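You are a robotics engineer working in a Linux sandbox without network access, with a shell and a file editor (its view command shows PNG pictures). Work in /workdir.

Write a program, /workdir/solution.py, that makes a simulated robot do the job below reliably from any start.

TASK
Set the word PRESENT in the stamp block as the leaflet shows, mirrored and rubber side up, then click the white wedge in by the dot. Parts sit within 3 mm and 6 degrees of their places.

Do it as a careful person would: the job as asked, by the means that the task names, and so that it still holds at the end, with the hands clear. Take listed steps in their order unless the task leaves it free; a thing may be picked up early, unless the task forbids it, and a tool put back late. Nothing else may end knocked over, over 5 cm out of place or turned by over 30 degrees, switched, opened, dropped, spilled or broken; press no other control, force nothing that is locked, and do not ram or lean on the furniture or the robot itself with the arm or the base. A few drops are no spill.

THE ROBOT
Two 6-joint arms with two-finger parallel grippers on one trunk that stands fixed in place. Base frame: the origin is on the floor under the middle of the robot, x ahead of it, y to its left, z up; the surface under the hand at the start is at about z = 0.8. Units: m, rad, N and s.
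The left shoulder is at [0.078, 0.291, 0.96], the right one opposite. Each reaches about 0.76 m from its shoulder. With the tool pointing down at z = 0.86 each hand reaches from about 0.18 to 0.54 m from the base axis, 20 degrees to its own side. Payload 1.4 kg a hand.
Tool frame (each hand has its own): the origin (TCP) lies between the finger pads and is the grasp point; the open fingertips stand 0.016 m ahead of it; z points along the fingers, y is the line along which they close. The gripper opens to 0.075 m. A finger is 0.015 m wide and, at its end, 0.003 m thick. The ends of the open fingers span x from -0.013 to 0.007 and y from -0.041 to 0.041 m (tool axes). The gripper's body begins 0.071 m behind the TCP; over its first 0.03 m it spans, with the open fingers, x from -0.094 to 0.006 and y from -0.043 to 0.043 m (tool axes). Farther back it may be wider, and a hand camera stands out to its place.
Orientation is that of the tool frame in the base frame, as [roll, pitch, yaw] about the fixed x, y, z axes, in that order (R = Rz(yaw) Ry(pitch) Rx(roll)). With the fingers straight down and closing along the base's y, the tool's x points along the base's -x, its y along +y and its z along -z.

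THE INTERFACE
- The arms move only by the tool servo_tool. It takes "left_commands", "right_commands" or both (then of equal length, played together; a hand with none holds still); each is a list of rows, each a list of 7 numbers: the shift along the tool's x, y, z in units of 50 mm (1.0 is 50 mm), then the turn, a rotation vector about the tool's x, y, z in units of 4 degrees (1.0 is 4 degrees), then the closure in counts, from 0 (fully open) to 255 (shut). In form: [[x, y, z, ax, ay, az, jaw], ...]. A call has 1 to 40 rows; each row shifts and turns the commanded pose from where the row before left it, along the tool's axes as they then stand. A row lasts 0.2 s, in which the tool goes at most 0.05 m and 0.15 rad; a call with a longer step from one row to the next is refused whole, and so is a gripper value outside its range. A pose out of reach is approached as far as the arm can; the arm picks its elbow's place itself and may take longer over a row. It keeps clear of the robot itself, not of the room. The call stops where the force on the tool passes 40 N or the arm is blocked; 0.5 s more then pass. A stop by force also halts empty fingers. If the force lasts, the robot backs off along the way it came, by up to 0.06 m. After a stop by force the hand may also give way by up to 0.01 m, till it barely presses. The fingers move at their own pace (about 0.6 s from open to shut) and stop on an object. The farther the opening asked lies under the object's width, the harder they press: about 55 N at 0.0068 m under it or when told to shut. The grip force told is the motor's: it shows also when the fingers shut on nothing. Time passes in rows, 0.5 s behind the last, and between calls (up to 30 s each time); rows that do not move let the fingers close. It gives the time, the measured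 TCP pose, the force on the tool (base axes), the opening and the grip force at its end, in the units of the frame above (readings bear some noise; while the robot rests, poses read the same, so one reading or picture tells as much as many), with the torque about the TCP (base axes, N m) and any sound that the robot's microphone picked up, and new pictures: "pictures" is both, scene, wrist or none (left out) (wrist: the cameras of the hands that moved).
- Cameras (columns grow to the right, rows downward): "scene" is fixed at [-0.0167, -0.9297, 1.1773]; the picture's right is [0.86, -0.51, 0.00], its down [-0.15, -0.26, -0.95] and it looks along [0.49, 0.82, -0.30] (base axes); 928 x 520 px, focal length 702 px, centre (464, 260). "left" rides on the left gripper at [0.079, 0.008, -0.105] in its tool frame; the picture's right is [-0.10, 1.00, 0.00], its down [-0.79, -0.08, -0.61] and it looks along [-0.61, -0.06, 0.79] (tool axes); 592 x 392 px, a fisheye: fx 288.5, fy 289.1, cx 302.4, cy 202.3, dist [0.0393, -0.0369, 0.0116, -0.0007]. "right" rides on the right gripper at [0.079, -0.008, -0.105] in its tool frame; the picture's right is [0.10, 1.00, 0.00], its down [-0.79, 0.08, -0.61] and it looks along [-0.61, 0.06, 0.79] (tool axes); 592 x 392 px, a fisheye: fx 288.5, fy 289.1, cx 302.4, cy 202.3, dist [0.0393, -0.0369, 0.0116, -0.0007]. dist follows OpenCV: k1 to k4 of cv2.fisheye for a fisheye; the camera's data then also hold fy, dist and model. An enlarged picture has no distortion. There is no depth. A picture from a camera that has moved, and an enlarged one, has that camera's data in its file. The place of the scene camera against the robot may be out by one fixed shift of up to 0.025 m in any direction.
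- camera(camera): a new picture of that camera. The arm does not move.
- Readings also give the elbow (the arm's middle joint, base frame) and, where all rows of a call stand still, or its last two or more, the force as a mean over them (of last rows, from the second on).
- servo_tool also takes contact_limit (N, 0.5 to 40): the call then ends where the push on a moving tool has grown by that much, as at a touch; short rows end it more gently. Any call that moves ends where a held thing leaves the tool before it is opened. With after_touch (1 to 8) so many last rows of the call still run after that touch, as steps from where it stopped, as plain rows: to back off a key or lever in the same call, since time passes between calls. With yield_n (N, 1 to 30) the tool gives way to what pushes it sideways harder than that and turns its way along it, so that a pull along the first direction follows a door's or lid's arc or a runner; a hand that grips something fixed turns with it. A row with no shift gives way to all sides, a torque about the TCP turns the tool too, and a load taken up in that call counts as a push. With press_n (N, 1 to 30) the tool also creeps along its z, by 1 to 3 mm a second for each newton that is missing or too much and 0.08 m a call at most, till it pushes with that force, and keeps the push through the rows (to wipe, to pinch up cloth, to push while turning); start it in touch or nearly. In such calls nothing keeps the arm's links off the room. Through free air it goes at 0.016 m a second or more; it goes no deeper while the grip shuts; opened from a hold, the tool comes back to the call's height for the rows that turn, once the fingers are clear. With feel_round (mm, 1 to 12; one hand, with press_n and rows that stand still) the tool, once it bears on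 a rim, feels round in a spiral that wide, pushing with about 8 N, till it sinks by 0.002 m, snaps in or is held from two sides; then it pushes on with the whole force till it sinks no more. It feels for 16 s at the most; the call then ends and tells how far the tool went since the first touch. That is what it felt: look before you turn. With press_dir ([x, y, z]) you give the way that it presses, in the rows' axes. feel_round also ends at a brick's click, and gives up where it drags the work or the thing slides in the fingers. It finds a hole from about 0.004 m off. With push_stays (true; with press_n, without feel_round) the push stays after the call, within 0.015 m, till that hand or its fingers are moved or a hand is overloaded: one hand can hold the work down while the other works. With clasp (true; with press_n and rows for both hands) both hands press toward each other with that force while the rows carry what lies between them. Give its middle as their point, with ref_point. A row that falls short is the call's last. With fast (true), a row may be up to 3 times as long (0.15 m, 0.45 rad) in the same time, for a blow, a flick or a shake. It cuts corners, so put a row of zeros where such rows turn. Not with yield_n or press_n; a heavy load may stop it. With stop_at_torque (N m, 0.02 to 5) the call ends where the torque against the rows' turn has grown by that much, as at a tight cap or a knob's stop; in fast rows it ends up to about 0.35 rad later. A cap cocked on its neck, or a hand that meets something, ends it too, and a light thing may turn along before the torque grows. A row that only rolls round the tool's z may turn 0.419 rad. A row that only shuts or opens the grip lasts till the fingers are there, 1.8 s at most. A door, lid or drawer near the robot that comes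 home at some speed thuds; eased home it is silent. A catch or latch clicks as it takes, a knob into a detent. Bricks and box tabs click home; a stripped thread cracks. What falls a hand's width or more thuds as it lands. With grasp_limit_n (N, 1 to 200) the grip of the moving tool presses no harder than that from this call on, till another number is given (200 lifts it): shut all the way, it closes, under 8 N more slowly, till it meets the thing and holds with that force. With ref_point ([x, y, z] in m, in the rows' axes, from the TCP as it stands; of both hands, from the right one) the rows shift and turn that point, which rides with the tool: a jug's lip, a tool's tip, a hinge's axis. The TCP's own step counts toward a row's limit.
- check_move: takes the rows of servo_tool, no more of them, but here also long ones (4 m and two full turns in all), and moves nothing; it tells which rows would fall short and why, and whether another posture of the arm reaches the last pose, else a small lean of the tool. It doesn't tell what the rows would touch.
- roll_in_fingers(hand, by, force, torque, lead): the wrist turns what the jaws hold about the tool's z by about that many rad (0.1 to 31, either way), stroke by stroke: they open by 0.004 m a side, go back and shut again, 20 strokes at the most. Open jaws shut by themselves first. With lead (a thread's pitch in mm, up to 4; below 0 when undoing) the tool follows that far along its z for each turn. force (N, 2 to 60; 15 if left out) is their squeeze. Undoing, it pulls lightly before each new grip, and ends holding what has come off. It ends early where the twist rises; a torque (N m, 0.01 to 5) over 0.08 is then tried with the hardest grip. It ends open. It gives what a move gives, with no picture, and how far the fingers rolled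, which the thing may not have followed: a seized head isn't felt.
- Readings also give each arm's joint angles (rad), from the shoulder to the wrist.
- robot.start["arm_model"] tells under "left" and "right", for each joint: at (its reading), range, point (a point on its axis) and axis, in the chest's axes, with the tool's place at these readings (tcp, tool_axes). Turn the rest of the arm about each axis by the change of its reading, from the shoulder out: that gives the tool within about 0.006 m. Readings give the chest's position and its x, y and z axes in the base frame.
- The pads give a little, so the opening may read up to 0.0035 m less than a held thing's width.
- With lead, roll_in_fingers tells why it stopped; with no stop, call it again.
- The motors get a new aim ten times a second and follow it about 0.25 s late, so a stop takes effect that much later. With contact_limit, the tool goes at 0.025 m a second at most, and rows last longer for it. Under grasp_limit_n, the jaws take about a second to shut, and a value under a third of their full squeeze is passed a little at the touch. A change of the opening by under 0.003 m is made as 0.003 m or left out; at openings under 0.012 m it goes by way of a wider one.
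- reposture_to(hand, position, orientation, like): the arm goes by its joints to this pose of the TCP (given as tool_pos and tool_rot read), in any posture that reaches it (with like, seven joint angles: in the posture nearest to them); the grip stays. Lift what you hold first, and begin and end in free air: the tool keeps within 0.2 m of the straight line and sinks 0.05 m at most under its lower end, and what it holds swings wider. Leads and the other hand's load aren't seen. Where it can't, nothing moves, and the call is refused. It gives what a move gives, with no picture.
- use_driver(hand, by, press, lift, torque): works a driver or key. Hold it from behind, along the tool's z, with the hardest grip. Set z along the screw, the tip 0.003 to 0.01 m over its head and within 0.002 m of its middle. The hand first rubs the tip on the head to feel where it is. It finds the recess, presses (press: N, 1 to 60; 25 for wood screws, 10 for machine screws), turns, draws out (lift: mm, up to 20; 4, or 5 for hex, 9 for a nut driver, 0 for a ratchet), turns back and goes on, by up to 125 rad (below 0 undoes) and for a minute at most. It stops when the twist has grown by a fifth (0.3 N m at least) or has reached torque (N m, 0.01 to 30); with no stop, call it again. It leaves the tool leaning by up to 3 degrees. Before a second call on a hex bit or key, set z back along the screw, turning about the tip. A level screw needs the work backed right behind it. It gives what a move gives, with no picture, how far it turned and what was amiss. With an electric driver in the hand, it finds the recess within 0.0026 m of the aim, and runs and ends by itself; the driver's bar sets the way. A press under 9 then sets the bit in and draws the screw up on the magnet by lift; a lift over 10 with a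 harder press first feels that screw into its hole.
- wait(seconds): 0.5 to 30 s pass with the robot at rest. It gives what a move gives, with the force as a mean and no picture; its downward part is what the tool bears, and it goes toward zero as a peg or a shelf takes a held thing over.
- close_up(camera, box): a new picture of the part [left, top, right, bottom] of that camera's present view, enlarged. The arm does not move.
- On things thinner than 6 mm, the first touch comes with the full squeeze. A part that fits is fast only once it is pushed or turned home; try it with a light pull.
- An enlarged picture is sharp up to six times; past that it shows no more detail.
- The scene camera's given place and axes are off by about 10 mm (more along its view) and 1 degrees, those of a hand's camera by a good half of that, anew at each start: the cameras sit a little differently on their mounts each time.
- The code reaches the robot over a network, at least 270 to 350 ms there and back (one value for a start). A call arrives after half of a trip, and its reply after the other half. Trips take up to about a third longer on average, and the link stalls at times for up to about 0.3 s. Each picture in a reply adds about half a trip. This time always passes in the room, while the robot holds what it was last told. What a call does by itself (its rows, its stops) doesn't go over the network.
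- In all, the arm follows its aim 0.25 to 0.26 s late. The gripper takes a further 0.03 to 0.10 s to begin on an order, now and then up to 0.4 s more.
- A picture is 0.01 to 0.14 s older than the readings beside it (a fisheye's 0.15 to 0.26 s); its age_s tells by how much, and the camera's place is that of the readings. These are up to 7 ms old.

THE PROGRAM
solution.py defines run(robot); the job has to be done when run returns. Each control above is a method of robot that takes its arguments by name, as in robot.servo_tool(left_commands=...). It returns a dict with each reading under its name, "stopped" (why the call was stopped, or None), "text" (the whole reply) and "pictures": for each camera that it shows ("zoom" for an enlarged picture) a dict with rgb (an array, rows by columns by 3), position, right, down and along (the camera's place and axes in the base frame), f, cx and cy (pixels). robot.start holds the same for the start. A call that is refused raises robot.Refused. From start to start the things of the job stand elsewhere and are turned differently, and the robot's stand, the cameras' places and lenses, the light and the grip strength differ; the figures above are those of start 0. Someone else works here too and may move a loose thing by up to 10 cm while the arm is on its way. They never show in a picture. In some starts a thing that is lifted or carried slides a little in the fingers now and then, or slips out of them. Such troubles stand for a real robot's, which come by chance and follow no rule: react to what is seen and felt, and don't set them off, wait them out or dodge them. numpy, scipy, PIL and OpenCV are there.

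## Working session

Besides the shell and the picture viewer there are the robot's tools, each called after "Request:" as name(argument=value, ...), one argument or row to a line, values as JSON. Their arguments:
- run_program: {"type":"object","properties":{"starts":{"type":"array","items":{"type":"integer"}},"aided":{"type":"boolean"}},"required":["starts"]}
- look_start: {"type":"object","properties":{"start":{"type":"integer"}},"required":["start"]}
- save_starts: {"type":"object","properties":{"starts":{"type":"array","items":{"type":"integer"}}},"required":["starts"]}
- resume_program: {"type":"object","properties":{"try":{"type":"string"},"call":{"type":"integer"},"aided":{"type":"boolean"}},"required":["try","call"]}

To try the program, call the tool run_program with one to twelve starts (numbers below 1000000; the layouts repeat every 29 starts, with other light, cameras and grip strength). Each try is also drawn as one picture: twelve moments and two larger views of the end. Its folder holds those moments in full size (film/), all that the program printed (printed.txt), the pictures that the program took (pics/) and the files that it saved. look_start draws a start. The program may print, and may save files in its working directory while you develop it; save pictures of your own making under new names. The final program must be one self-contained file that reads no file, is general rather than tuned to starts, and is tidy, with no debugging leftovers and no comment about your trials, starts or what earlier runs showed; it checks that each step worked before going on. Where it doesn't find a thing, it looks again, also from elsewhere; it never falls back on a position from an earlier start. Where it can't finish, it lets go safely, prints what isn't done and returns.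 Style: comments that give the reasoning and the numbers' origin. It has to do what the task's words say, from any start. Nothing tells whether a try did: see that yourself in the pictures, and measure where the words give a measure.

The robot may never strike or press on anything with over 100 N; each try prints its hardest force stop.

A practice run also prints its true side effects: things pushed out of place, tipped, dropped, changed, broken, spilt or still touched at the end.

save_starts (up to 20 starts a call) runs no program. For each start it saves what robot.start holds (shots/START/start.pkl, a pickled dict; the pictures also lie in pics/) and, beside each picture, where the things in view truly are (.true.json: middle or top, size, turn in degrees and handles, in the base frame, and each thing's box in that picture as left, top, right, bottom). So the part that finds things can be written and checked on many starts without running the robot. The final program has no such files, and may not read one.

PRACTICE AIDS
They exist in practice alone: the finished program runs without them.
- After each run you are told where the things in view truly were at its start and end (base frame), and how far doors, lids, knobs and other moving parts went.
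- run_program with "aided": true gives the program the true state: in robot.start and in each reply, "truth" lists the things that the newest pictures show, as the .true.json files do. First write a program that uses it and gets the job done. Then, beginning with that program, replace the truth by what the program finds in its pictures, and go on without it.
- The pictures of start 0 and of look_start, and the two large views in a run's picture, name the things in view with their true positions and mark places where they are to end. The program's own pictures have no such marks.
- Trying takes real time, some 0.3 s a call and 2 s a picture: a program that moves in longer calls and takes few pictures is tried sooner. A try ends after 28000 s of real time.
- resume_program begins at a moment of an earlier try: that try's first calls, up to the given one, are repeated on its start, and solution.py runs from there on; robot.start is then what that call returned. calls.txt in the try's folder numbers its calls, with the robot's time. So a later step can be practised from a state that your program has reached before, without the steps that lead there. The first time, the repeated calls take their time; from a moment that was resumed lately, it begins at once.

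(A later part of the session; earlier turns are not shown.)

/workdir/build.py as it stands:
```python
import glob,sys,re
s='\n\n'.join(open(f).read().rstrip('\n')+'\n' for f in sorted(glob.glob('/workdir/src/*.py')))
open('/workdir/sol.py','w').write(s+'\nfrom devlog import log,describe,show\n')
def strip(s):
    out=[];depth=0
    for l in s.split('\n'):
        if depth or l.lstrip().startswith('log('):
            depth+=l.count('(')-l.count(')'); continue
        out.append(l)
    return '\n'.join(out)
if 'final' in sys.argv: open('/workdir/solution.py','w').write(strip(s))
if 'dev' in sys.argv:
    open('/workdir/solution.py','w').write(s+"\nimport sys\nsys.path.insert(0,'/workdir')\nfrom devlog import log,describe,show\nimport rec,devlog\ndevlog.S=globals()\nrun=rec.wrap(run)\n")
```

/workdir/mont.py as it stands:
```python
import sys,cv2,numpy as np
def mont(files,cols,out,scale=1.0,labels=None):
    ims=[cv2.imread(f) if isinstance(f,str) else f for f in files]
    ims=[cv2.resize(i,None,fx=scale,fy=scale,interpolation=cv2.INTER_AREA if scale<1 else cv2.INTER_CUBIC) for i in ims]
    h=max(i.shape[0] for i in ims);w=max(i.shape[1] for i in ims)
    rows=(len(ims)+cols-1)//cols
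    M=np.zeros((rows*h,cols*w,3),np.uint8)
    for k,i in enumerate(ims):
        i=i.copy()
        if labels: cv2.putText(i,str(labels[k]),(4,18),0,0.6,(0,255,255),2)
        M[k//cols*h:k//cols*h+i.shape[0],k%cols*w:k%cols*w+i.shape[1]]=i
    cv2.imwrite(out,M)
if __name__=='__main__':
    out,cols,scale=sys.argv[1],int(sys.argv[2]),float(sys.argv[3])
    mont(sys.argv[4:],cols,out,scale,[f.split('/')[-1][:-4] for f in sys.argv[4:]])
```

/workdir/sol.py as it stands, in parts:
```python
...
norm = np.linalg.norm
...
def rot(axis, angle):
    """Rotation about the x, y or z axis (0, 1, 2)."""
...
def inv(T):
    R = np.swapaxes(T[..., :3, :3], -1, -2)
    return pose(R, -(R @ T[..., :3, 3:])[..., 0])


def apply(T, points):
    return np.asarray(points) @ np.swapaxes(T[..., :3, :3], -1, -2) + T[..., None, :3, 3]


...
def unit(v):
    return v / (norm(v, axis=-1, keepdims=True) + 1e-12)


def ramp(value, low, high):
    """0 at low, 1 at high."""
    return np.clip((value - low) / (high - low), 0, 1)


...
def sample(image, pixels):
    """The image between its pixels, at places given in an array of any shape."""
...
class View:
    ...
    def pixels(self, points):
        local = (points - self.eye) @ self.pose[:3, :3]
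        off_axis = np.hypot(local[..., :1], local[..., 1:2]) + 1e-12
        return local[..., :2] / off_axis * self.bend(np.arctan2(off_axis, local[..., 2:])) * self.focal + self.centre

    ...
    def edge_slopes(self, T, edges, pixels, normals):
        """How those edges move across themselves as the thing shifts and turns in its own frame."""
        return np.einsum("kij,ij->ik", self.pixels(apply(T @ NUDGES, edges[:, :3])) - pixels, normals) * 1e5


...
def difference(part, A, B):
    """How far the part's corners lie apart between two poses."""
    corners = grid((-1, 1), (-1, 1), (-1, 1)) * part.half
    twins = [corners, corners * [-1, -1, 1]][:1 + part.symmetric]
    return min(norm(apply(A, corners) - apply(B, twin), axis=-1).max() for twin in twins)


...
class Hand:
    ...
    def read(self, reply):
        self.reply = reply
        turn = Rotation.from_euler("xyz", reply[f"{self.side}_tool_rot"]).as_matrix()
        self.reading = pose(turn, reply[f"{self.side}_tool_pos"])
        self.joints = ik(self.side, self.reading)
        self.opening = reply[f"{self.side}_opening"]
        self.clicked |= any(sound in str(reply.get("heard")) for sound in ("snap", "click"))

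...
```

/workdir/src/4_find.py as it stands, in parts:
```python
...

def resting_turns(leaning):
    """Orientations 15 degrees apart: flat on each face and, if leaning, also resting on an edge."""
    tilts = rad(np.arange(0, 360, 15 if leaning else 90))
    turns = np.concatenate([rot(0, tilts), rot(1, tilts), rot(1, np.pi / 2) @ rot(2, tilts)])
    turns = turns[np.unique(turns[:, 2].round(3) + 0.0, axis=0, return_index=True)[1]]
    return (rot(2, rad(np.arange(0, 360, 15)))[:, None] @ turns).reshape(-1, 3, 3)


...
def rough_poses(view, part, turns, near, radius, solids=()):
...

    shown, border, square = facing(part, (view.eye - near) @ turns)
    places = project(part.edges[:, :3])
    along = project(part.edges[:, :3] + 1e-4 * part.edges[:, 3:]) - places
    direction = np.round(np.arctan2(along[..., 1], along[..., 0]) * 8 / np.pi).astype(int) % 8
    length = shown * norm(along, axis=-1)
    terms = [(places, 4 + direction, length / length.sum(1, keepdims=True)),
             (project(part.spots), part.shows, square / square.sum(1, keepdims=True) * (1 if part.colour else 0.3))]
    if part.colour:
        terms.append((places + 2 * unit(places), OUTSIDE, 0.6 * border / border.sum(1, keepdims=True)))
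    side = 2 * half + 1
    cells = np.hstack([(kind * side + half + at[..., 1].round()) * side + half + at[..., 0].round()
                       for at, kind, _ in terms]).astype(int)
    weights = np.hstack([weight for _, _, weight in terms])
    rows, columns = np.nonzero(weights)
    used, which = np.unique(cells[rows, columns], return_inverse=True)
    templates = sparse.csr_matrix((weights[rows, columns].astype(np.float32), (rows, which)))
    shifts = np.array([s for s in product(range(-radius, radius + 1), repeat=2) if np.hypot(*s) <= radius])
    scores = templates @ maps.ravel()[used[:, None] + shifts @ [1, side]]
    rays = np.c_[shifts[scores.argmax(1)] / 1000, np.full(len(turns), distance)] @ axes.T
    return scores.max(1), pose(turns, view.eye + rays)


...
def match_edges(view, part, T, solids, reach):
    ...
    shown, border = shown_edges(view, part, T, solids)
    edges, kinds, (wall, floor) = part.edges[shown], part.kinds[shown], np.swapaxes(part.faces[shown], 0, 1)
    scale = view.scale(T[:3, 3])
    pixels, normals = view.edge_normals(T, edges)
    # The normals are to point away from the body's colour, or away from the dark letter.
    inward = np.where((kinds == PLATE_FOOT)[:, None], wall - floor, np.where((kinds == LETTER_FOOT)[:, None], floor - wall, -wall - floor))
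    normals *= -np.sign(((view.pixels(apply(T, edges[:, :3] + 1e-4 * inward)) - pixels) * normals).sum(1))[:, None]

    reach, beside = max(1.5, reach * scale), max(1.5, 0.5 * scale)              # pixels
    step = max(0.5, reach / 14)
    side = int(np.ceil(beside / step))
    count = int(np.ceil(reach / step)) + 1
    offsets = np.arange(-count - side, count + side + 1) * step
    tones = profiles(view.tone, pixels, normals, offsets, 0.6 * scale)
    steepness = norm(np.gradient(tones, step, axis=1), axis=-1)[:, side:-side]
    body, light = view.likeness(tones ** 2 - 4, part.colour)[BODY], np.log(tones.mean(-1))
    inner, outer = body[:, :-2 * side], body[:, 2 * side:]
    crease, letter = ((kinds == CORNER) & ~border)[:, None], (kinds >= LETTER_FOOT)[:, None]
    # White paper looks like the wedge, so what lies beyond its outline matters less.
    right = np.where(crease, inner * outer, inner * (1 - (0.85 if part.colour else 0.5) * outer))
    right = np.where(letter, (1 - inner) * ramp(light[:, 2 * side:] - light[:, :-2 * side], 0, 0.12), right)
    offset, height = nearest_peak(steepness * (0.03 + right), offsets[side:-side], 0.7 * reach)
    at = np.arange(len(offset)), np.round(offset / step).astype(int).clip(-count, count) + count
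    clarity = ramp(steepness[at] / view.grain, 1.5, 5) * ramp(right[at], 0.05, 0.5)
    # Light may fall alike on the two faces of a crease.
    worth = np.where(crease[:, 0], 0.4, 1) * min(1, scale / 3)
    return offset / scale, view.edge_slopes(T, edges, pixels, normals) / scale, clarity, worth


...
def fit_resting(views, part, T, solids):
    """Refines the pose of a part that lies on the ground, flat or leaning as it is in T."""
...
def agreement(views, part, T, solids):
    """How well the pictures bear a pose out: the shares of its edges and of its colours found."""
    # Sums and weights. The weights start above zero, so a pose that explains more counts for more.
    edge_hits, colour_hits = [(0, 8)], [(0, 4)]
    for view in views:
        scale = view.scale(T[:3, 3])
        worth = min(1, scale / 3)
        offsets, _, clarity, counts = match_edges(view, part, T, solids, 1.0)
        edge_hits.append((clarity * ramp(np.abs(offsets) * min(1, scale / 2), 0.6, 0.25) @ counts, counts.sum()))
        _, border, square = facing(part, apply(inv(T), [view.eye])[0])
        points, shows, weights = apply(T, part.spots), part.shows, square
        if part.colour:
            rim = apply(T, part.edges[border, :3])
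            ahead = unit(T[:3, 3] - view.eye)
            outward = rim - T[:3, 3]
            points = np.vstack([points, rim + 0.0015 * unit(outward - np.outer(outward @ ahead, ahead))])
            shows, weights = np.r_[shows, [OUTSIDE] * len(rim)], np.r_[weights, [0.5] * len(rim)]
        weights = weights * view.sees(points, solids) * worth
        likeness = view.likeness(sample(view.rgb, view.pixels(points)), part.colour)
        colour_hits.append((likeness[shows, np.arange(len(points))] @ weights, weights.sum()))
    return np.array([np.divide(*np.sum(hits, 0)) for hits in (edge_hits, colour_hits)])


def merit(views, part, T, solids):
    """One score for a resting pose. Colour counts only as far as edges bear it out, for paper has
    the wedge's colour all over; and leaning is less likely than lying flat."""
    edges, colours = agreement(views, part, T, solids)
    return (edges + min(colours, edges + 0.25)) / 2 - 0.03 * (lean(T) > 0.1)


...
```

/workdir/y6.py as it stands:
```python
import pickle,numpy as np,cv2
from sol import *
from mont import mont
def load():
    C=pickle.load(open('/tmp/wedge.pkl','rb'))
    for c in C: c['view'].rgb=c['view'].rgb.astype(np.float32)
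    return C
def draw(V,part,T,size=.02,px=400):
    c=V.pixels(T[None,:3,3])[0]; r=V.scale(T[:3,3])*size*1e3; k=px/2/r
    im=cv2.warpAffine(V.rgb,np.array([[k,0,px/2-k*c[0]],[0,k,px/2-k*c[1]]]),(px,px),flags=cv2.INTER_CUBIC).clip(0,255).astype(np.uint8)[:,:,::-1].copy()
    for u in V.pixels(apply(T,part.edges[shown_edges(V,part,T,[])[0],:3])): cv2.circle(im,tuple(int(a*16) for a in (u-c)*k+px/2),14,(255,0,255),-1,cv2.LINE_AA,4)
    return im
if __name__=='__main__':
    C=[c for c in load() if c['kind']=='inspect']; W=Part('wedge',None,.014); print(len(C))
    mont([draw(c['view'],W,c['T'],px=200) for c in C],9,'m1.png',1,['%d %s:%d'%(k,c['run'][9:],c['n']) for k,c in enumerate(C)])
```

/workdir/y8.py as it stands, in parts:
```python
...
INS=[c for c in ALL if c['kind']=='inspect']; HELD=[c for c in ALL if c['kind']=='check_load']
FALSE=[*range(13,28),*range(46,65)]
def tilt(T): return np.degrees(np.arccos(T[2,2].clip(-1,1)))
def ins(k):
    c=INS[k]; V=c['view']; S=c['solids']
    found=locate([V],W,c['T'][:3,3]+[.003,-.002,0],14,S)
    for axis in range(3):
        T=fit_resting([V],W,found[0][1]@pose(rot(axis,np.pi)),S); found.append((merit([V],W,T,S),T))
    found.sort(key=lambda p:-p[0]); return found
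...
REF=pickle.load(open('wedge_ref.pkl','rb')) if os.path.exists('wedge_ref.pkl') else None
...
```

```bash
cd /workdir; python3 - <<'E'
def sub(p,old,new):
    s=open(p).read(); assert s.count(old)==1,(p,old,s.count(old)); open(p,'w').write(s.replace(old,new))
f='src/4_find.py'
sub(f,'''    steepness = norm(np.gradient(tones, step, axis=1), axis=-1)[:, side:-side]
''','''    slope = norm(np.gradient(tones, step, axis=1), axis=-1)
    steepness = slope[:, side:-side]
''')
sub(f,'''    # White paper looks like the wedge, so what lies beyond its outline matters less.
    right = np.where(crease, inner * outer, inner * (1 - (0.85 if part.colour else 0.5) * outer))
    right = np.where(letter, (1 - inner) * ramp(light[:, 2 * side:] - light[:, :-2 * side], 0, 0.12), right)
''','''    if part.colour:
        right = np.where(crease, inner * outer, inner * (1 - 0.85 * outer))
        right = np.where(letter, (1 - inner) * ramp(light[:, 2 * side:] - light[:, :-2 * side], 0, 0.12), right)
        worth = np.where(crease[:, 0], 0.4, 1)     # light may fall alike on the two faces of a crease
    else:
        # The white wedge takes on the tints round it, and the paper is white too. But its edges
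        # are sharp, which shadows and the marks on the paper are not.
        right = P['floor'] + (1 - P['floor']) * np.where(crease, np.maximum(inner, outer), inner * (1 - P['outer'] * outer))
        steepness = (steepness - P['sharp'] * (slope[:, :-2 * side] + slope[:, 2 * side:]) / 2).clip(0)
        # The crease of a face seen edge-on would only count that face's outline twice.
        sight = unit(apply(inv(T), [view.eye]) - edges[:, :3])
        worth = np.where(crease[:, 0], P['crease'] * ramp(np.minimum((sight * wall).sum(1), (sight * floor).sum(1)), 0.08, 0.25), 1)
''')
sub(f,'''    # Light may fall alike on the two faces of a crease.
    worth = np.where(crease[:, 0], 0.4, 1) * min(1, scale / 3)
    return offset / scale, view.edge_slopes(T, edges, pixels, normals) / scale, clarity, worth
''','''    return offset / scale, view.edge_slopes(T, edges, pixels, normals) / scale, clarity, worth * min(1, scale / 3)
''')
sub(f,'''    edge_hits, colour_hits = [(0, 8)], [(0, 4)]
''','''    edge_hits, colour_hits = [(0, 8)] if part.colour else [(P['h0'], P['n0'])], [(0, 4)]
''')
sub(f,'''        colour_hits.append((likeness[shows, np.arange(len(points))] @ weights, weights.sum()))
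''','''        likeness = likeness[shows, np.arange(len(points))]
        if not part.colour:                        # its faces are plain
            ring = view.pixels(points)[:, None] + max(1, P['r'] * scale) * rot(2, np.arange(6) * np.pi / 3)[:, :2, 0]
            tones = sample(view.tone, ring)
            likeness = (P['f2'] + (1 - P['f2']) * likeness) * ramp(norm(tones.std(1), axis=-1), P['s1'], P['s0'])
        colour_hits.append((likeness @ weights, weights.sum()))
''')
sub(f,'''def resting_turns(''','''P = dict(floor=0.2, outer=0.5, sharp=1.0, crease=0.8, h0=0, n0=8, r=1.0, f2=0.5, s1=0.5, s0=0.2)
import os; P.update(eval("dict(%s)" % os.environ.get("P", "")))
def resting_turns(''')
E
python3 build.py; time python3 y8.py i
```

```text
false [0.33 0.33 0.34 0.36 0.36 0.37 0.37 0.37 0.38 0.38 0.38 0.39 0.39 0.4  0.4  0.4  0.4  0.4  0.41 0.41 0.41 0.42 0.42 0.42 0.43 0.44 0.44 0.44 0.45 0.46 0.47 0.48 0.48 0.49]
true [0.6  0.64 0.65 0.65 0.65 0.66 0.66 0.66 0.66 0.67 0.67 0.68 0.68 0.68 0.68 0.68 0.69 0.7  0.7  0.7  0.7  0.71 0.72 0.72 0.72 0.72 0.72 0.72 0.72 0.73 0.73 0.74 0.74 0.74 0.75 0.75 0.75 0.75 0.75
 0.75 0.75 0.75 0.76 0.76 0.77 0.77 0.77 0.77 0.78 0.78 0.78 0.78 0.78 0.79 0.79 0.79 0.79 0.8  0.8  0.81 0.85 0.86]
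margins [0.   0.01 0.01 0.02 0.02 0.03 0.03 0.03 0.04 0.05 0.05 0.05 0.06 0.06 0.06 0.06 0.07 0.07 0.07 0.07 0.08 0.08 0.08 0.08 0.09 0.09 0.09 0.09 0.1  0.1  0.1  0.1  0.1  0.1  0.1  0.11 0.11 0.11 0.12
 0.13 0.13 0.13 0.14 0.14 0.14 0.15 0.15 0.16 0.16 0.17 0.17 0.17 0.17 0.17 0.18 0.18 0.18 0.18 0.19 0.19 0.22 0.27]
bad ['9 0.75 0.03', '11 0.73 0.04', '12 0.65 0.03', '36 0.58 0.00', '37 0.74 0.03', '41 0.59 0.00', '42 0.72 0.01', '66 0.71 0.08', '97 0.73 0.11']
low ['87 0.60 0.01', '28 0.64 0.03', '5 0.65 0.02', '6 0.65 0.09', '3 0.65 0.05', '8 0.66 0.07']
real	0m26.797s
user	0m48.612s
sys	0m2.113s
```

```bash
cd /workdir; cat > y9.py <<'E'
from y8 import *
R=pickle.load(open('/tmp/ins.pkl','rb')); ims=[];lab=[]
for k in map(int,sys.argv[1:]):
    f=R[k]; sel=[f[0]]
    for s,T in f:
        if len(sel)<3 and all(difference(W,T,A)>.004 for _,A in sel): sel.append((s,T))
    t=INS[k]['truth']
    for s,T in sel: ims.append(y6.draw(INS[k]['view'],W,T,px=260)); lab.append('%d %.2f t%d/%d e%.0f'%(k,s,tilt(T),t['tilt'],norm(T[:3,3]-t['c'])*1e3))
mont(ims,6,'m1.png',1,lab)
E
python3 y9.py 9 11 12 36 37 41 42 66 97 87 28 5
```

```text
(no output)
```

View /workdir/m1.png

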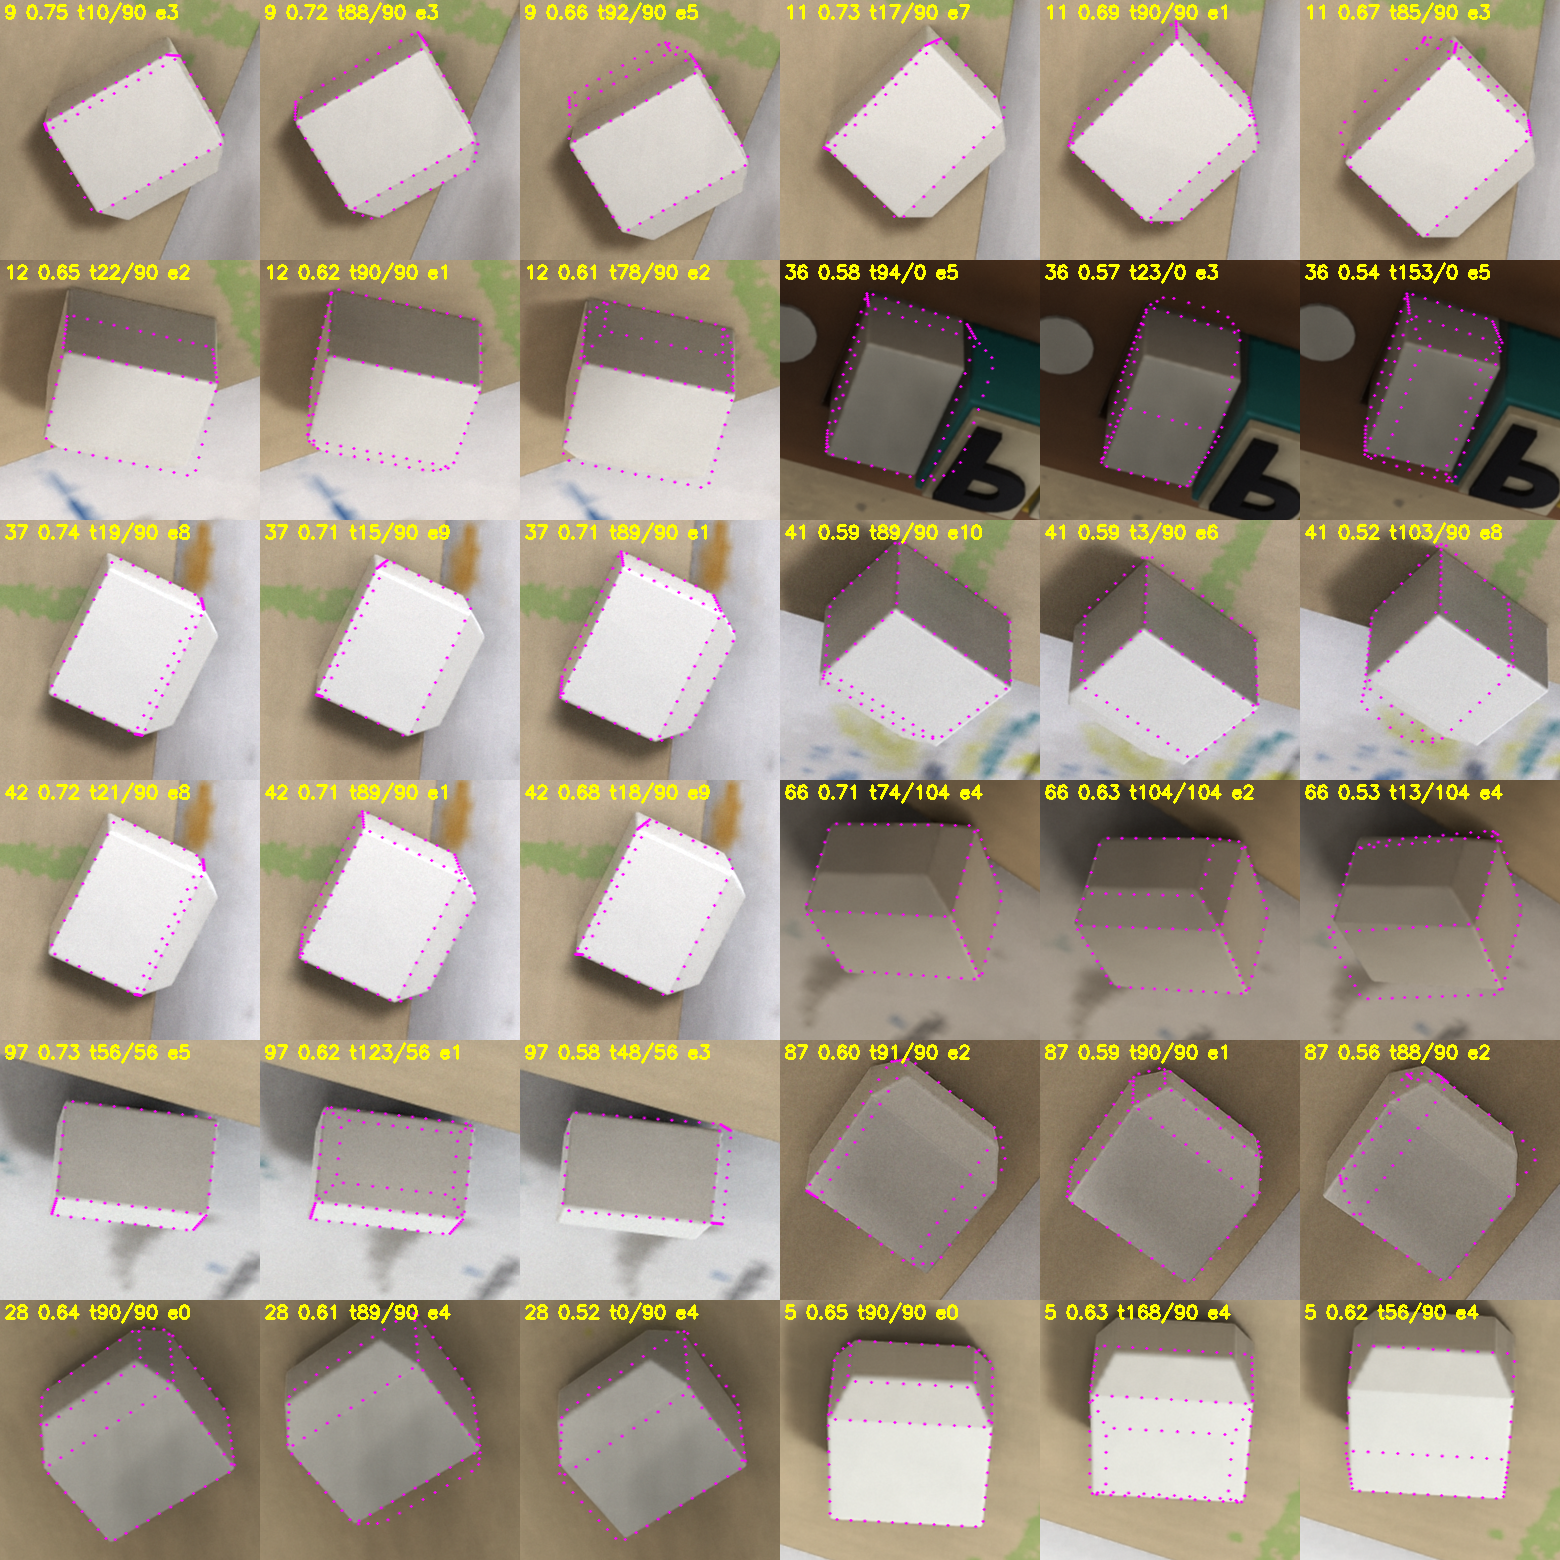

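```bash
cd /workdir; cat > y10.py <<'E'
from y8 import *
R=pickle.load(open('/tmp/ins.pkl','rb')); REF={}; ims=[];lab=[]
for k,f in enumerate(R):
    if k in FALSE: continue
    t=INS[k]['truth']; V=INS[k]['view']
    cand=[(s-(.1 if k==87 and n==0 else 0),T) for n,(s,T) in enumerate(f) if abs(tilt(T)-t['tilt'])<5 and norm(T[:3,3]-t['c'])<(.011 if k in(41,97,98,99) else .0035)]
    if k==87: cand=[c for c in cand if difference(W,c[1],f[0][1])>.004]
    if not cand: print('none',k); cand=[(0,INS[k]['T'])]
    REF[k]=max(cand,key=lambda p:p[0])[1]; ims.append(y6.draw(V,W,REF[k],px=170)); lab.append(str(k))
pickle.dump(REF,open('wedge_ref.pkl','wb')); mont(ims,10,'m1.png',1,lab)
E
python3 y10.py
```

```text
none 36
```

View /workdir/m1.png

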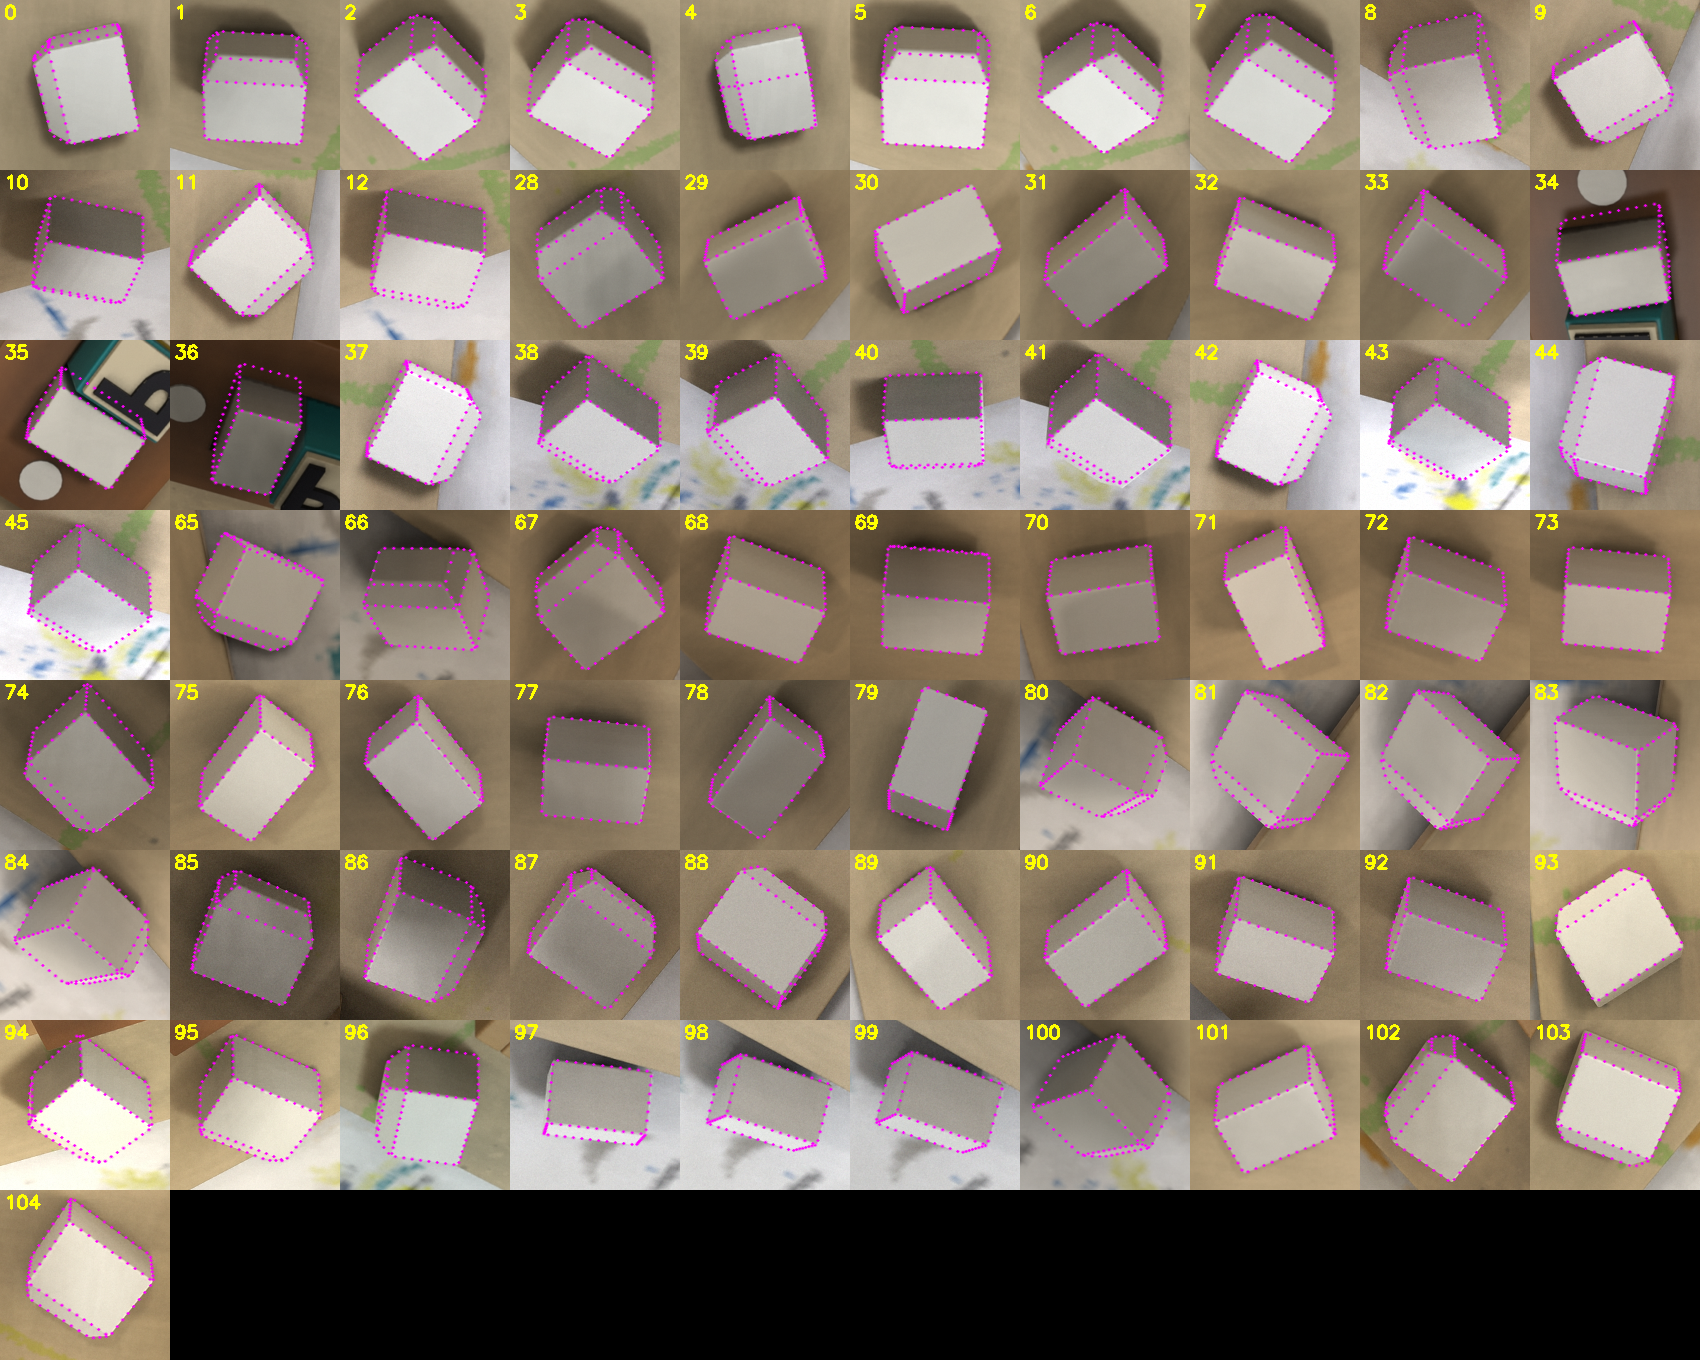

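```bash
cd /workdir; python3 - <<'E'
def sub(p,old,new):
    s=open(p).read(); assert s.count(old)==1,(p,old,s.count(old)); open(p,'w').write(s.replace(old,new))
f='src/4_find.py'
sub(f,"max(1.5, 0.5 * scale)  ","max(1.5, (0.5 if part.colour else P['beside']) * scale)  ")
sub(f,"offsets, 0.6 * scale)","offsets, (0.6 if part.colour else P['len']) * scale)")
sub(f,"ramp(steepness[at] / view.grain, 1.5, 5)","ramp(steepness[at] / view.grain, *((1.5, 5) if part.colour else (P['c0'], P['c1'])))")
sub(f,"s0=0.2)","s0=0.2, beside=0.5, len=0.6, c0=1.5, c1=5, t0=0.25, t1=0.6)")
sub(f,"min(1, scale / 2), 0.6, 0.25)","min(1, scale / 2), *((0.6, 0.25) if part.colour else (P['t1'], P['t0'])))")
E
python3 build.py; cat > y11.py <<'E'
from y8 import *
import random
R=pickle.load(open('/tmp/ins.pkl','rb'))
for k in(4,93): REF[k]=fit_resting([INS[k]['view']],W,INS[k]['T'],INS[k]['solids'])
pickle.dump(REF,open('wedge_ref.pkl','wb'))
POOL={}
for k,f in enumerate(R):
    c=[T for s,T in f]+[INS[k]['T']]
    if k in FALSE: POOL[k]=([],c[:3]+c[-1:])
    else: POOL[k]=([REF[k]]+[T for T in c if difference(W,T,REF[k])<.0025][:1],[T for T in c if difference(W,T,REF[k])>.005][:4])
def ev(p):
    sol.P.update(p); tr=[];fa=[];mg=[]
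    for k,(g,b) in POOL.items():
        V=INS[k]['view']; S=[]
        if k in(34,35,36): S=INS[k]['solids']
        sb=max(merit([V],W,T,S) for T in b)
        if g: sg=max(merit([V],W,T,S) for T in g); tr.append(sg); mg.append(sg-sb)
        else: fa.append(sb)
    tr,fa,mg=map(np.sort,(tr,fa,mg)); sc=np.median(tr)
    return (np.tanh(mg/sc/.12).mean()+1.5*(tr[:8].mean()-fa[-5:].mean())/sc), tr[:3],np.median(tr),fa[-3:],mg[:12],np.median(mg)
if __name__=='__main__':
  best=dict(sol.P); b=ev(best); print(b)
  opts=dict(n0=[8,25,50],c1=[2,3,5],c0=[.3,.8,1.5],len=[.6,1.2,2],beside=[.5,.8,1.1],sharp=[.7,1,1.3],crease=[.5,.8,1.2],floor=[0,.1,.3,.6],outer=[0,.5,.8],s0=[.05,.1,.2],s1=[.25,.5,.9],f2=[0,.5,1],t0=[.15,.25,.35],t1=[.45,.6,.8],r=[.6,1,1.5])
  with Pool(2) as PL:
   for rnd in range(2):
    for key,vals in opts.items():
        cs=[dict(best,**{key:v}) for v in vals if v!=best[key]]
        for c,r in zip(cs,PL.map(ev,cs)):
            if r[0]>b[0]+.004: best,b=c,r; print(key,c[key],'%.3f'%r[0],flush=True)
  print(best); print(b)
E
time python3 y11.py
```

```text
(np.float64(0.9386682345427473), array([0.59, 0.59, 0.62]), np.float64(0.7214124868944229), array([0.48, 0.48, 0.49]), array([-0.08, -0.04, -0.03, -0.03, -0.01, -0.01, -0.  ,  0.  ,  0.01,  0.01,  0.02,  0.02]), np.float64(0.09463929332070253))
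n0 25 0.954
n0 50 1.025
len 1.2 1.040
beside 1.1 1.059
sharp 1.3 1.082
floor 0.3 1.092
floor 0.6 1.097
f2 1 1.113
t0 0.15 1.162
t1 0.45 1.210
{'floor': 0.6, 'outer': 0.5, 'sharp': 1.3, 'crease': 0.8, 'h0': 0, 'n0': 50, 'r': 1.0, 'f2': 1, 's1': 0.5, 's0': 0.2, 'beside': 1.1, 'len': 1.2, 'c0': 1.5, 'c1': 5, 't0': 0.15, 't1': 0.45}
(np.float64(1.2103722026156187), array([0.48, 0.48, 0.5 ]), np.float64(0.5694476189533993), array([0.34, 0.35, 0.35]), array([-0.03,  0.01,  0.01,  0.01,  0.03,  0.04,  0.04,  0.04,  0.04,  0.04,  0.04,  0.04]), np.float64(0.09422396588473758))
real	0m43.885s
user	1m21.026s
sys	0m1.136s
```

```bash
cd /workdir && ls && wc -l src/*.py
```

```text
__pycache__
build.py
cases.py
collect.py
core.py
data.py
dev.py
devlog.py
fits.pkl
getpic.py
gp.py
k2.py
kin.py
lg.sh
m1.png
m2.png
m3.png
mem.txt
mont.py
mounts.pkl
np_009_start4.pkl
np_009_start9.pkl
pics
places_009_start4.pkl
places_009_start9.pkl
plot.py
r4.txt
r9.txt
rec.py
replay.py
runs
shots
sol.py
sol_009.py
sol_010.py
sol_011.py
solution.py
src
start0
state.py
t1.py
t10.py
t11.py
t2.py
t3.py
t4.py
t5.py
t6.py
t6b.py
t6b.txt
t7.py
t8.py
t9.py
tab.py
tops.pkl
u1.py
u2.py
u3.py
u4.py
u5.py
u6.py
u7.py
u8.py
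u9.py
v1.py
v2.py
v3.py
v4.py
vis.py
w1.py
w10.py
w2.py
w3.py
w4.py
w5.py
w6.py
w7.py
w8.py
w9.py
wedge_ref.pkl
x1.py
x2.py
x3.py
x4.py
x5.py
x6.py
x7.py
x8.py
x9.py
y1.py
y10.py
y11.py
y2.py
y3.py
y4.py
y5.py
y6.py
y7.py
y8.py
y9.py
   114 src/0_head.py
    75 src/1_arm.py
   160 src/2_things.py
   150 src/3_view.py
   263 src/4_find.py
   170 src/5_scene.py
    73 src/6_room.py
   285 src/7_hand.py
   182 src/8_plan.py
   578 src/9_job.py
  2050 total
```

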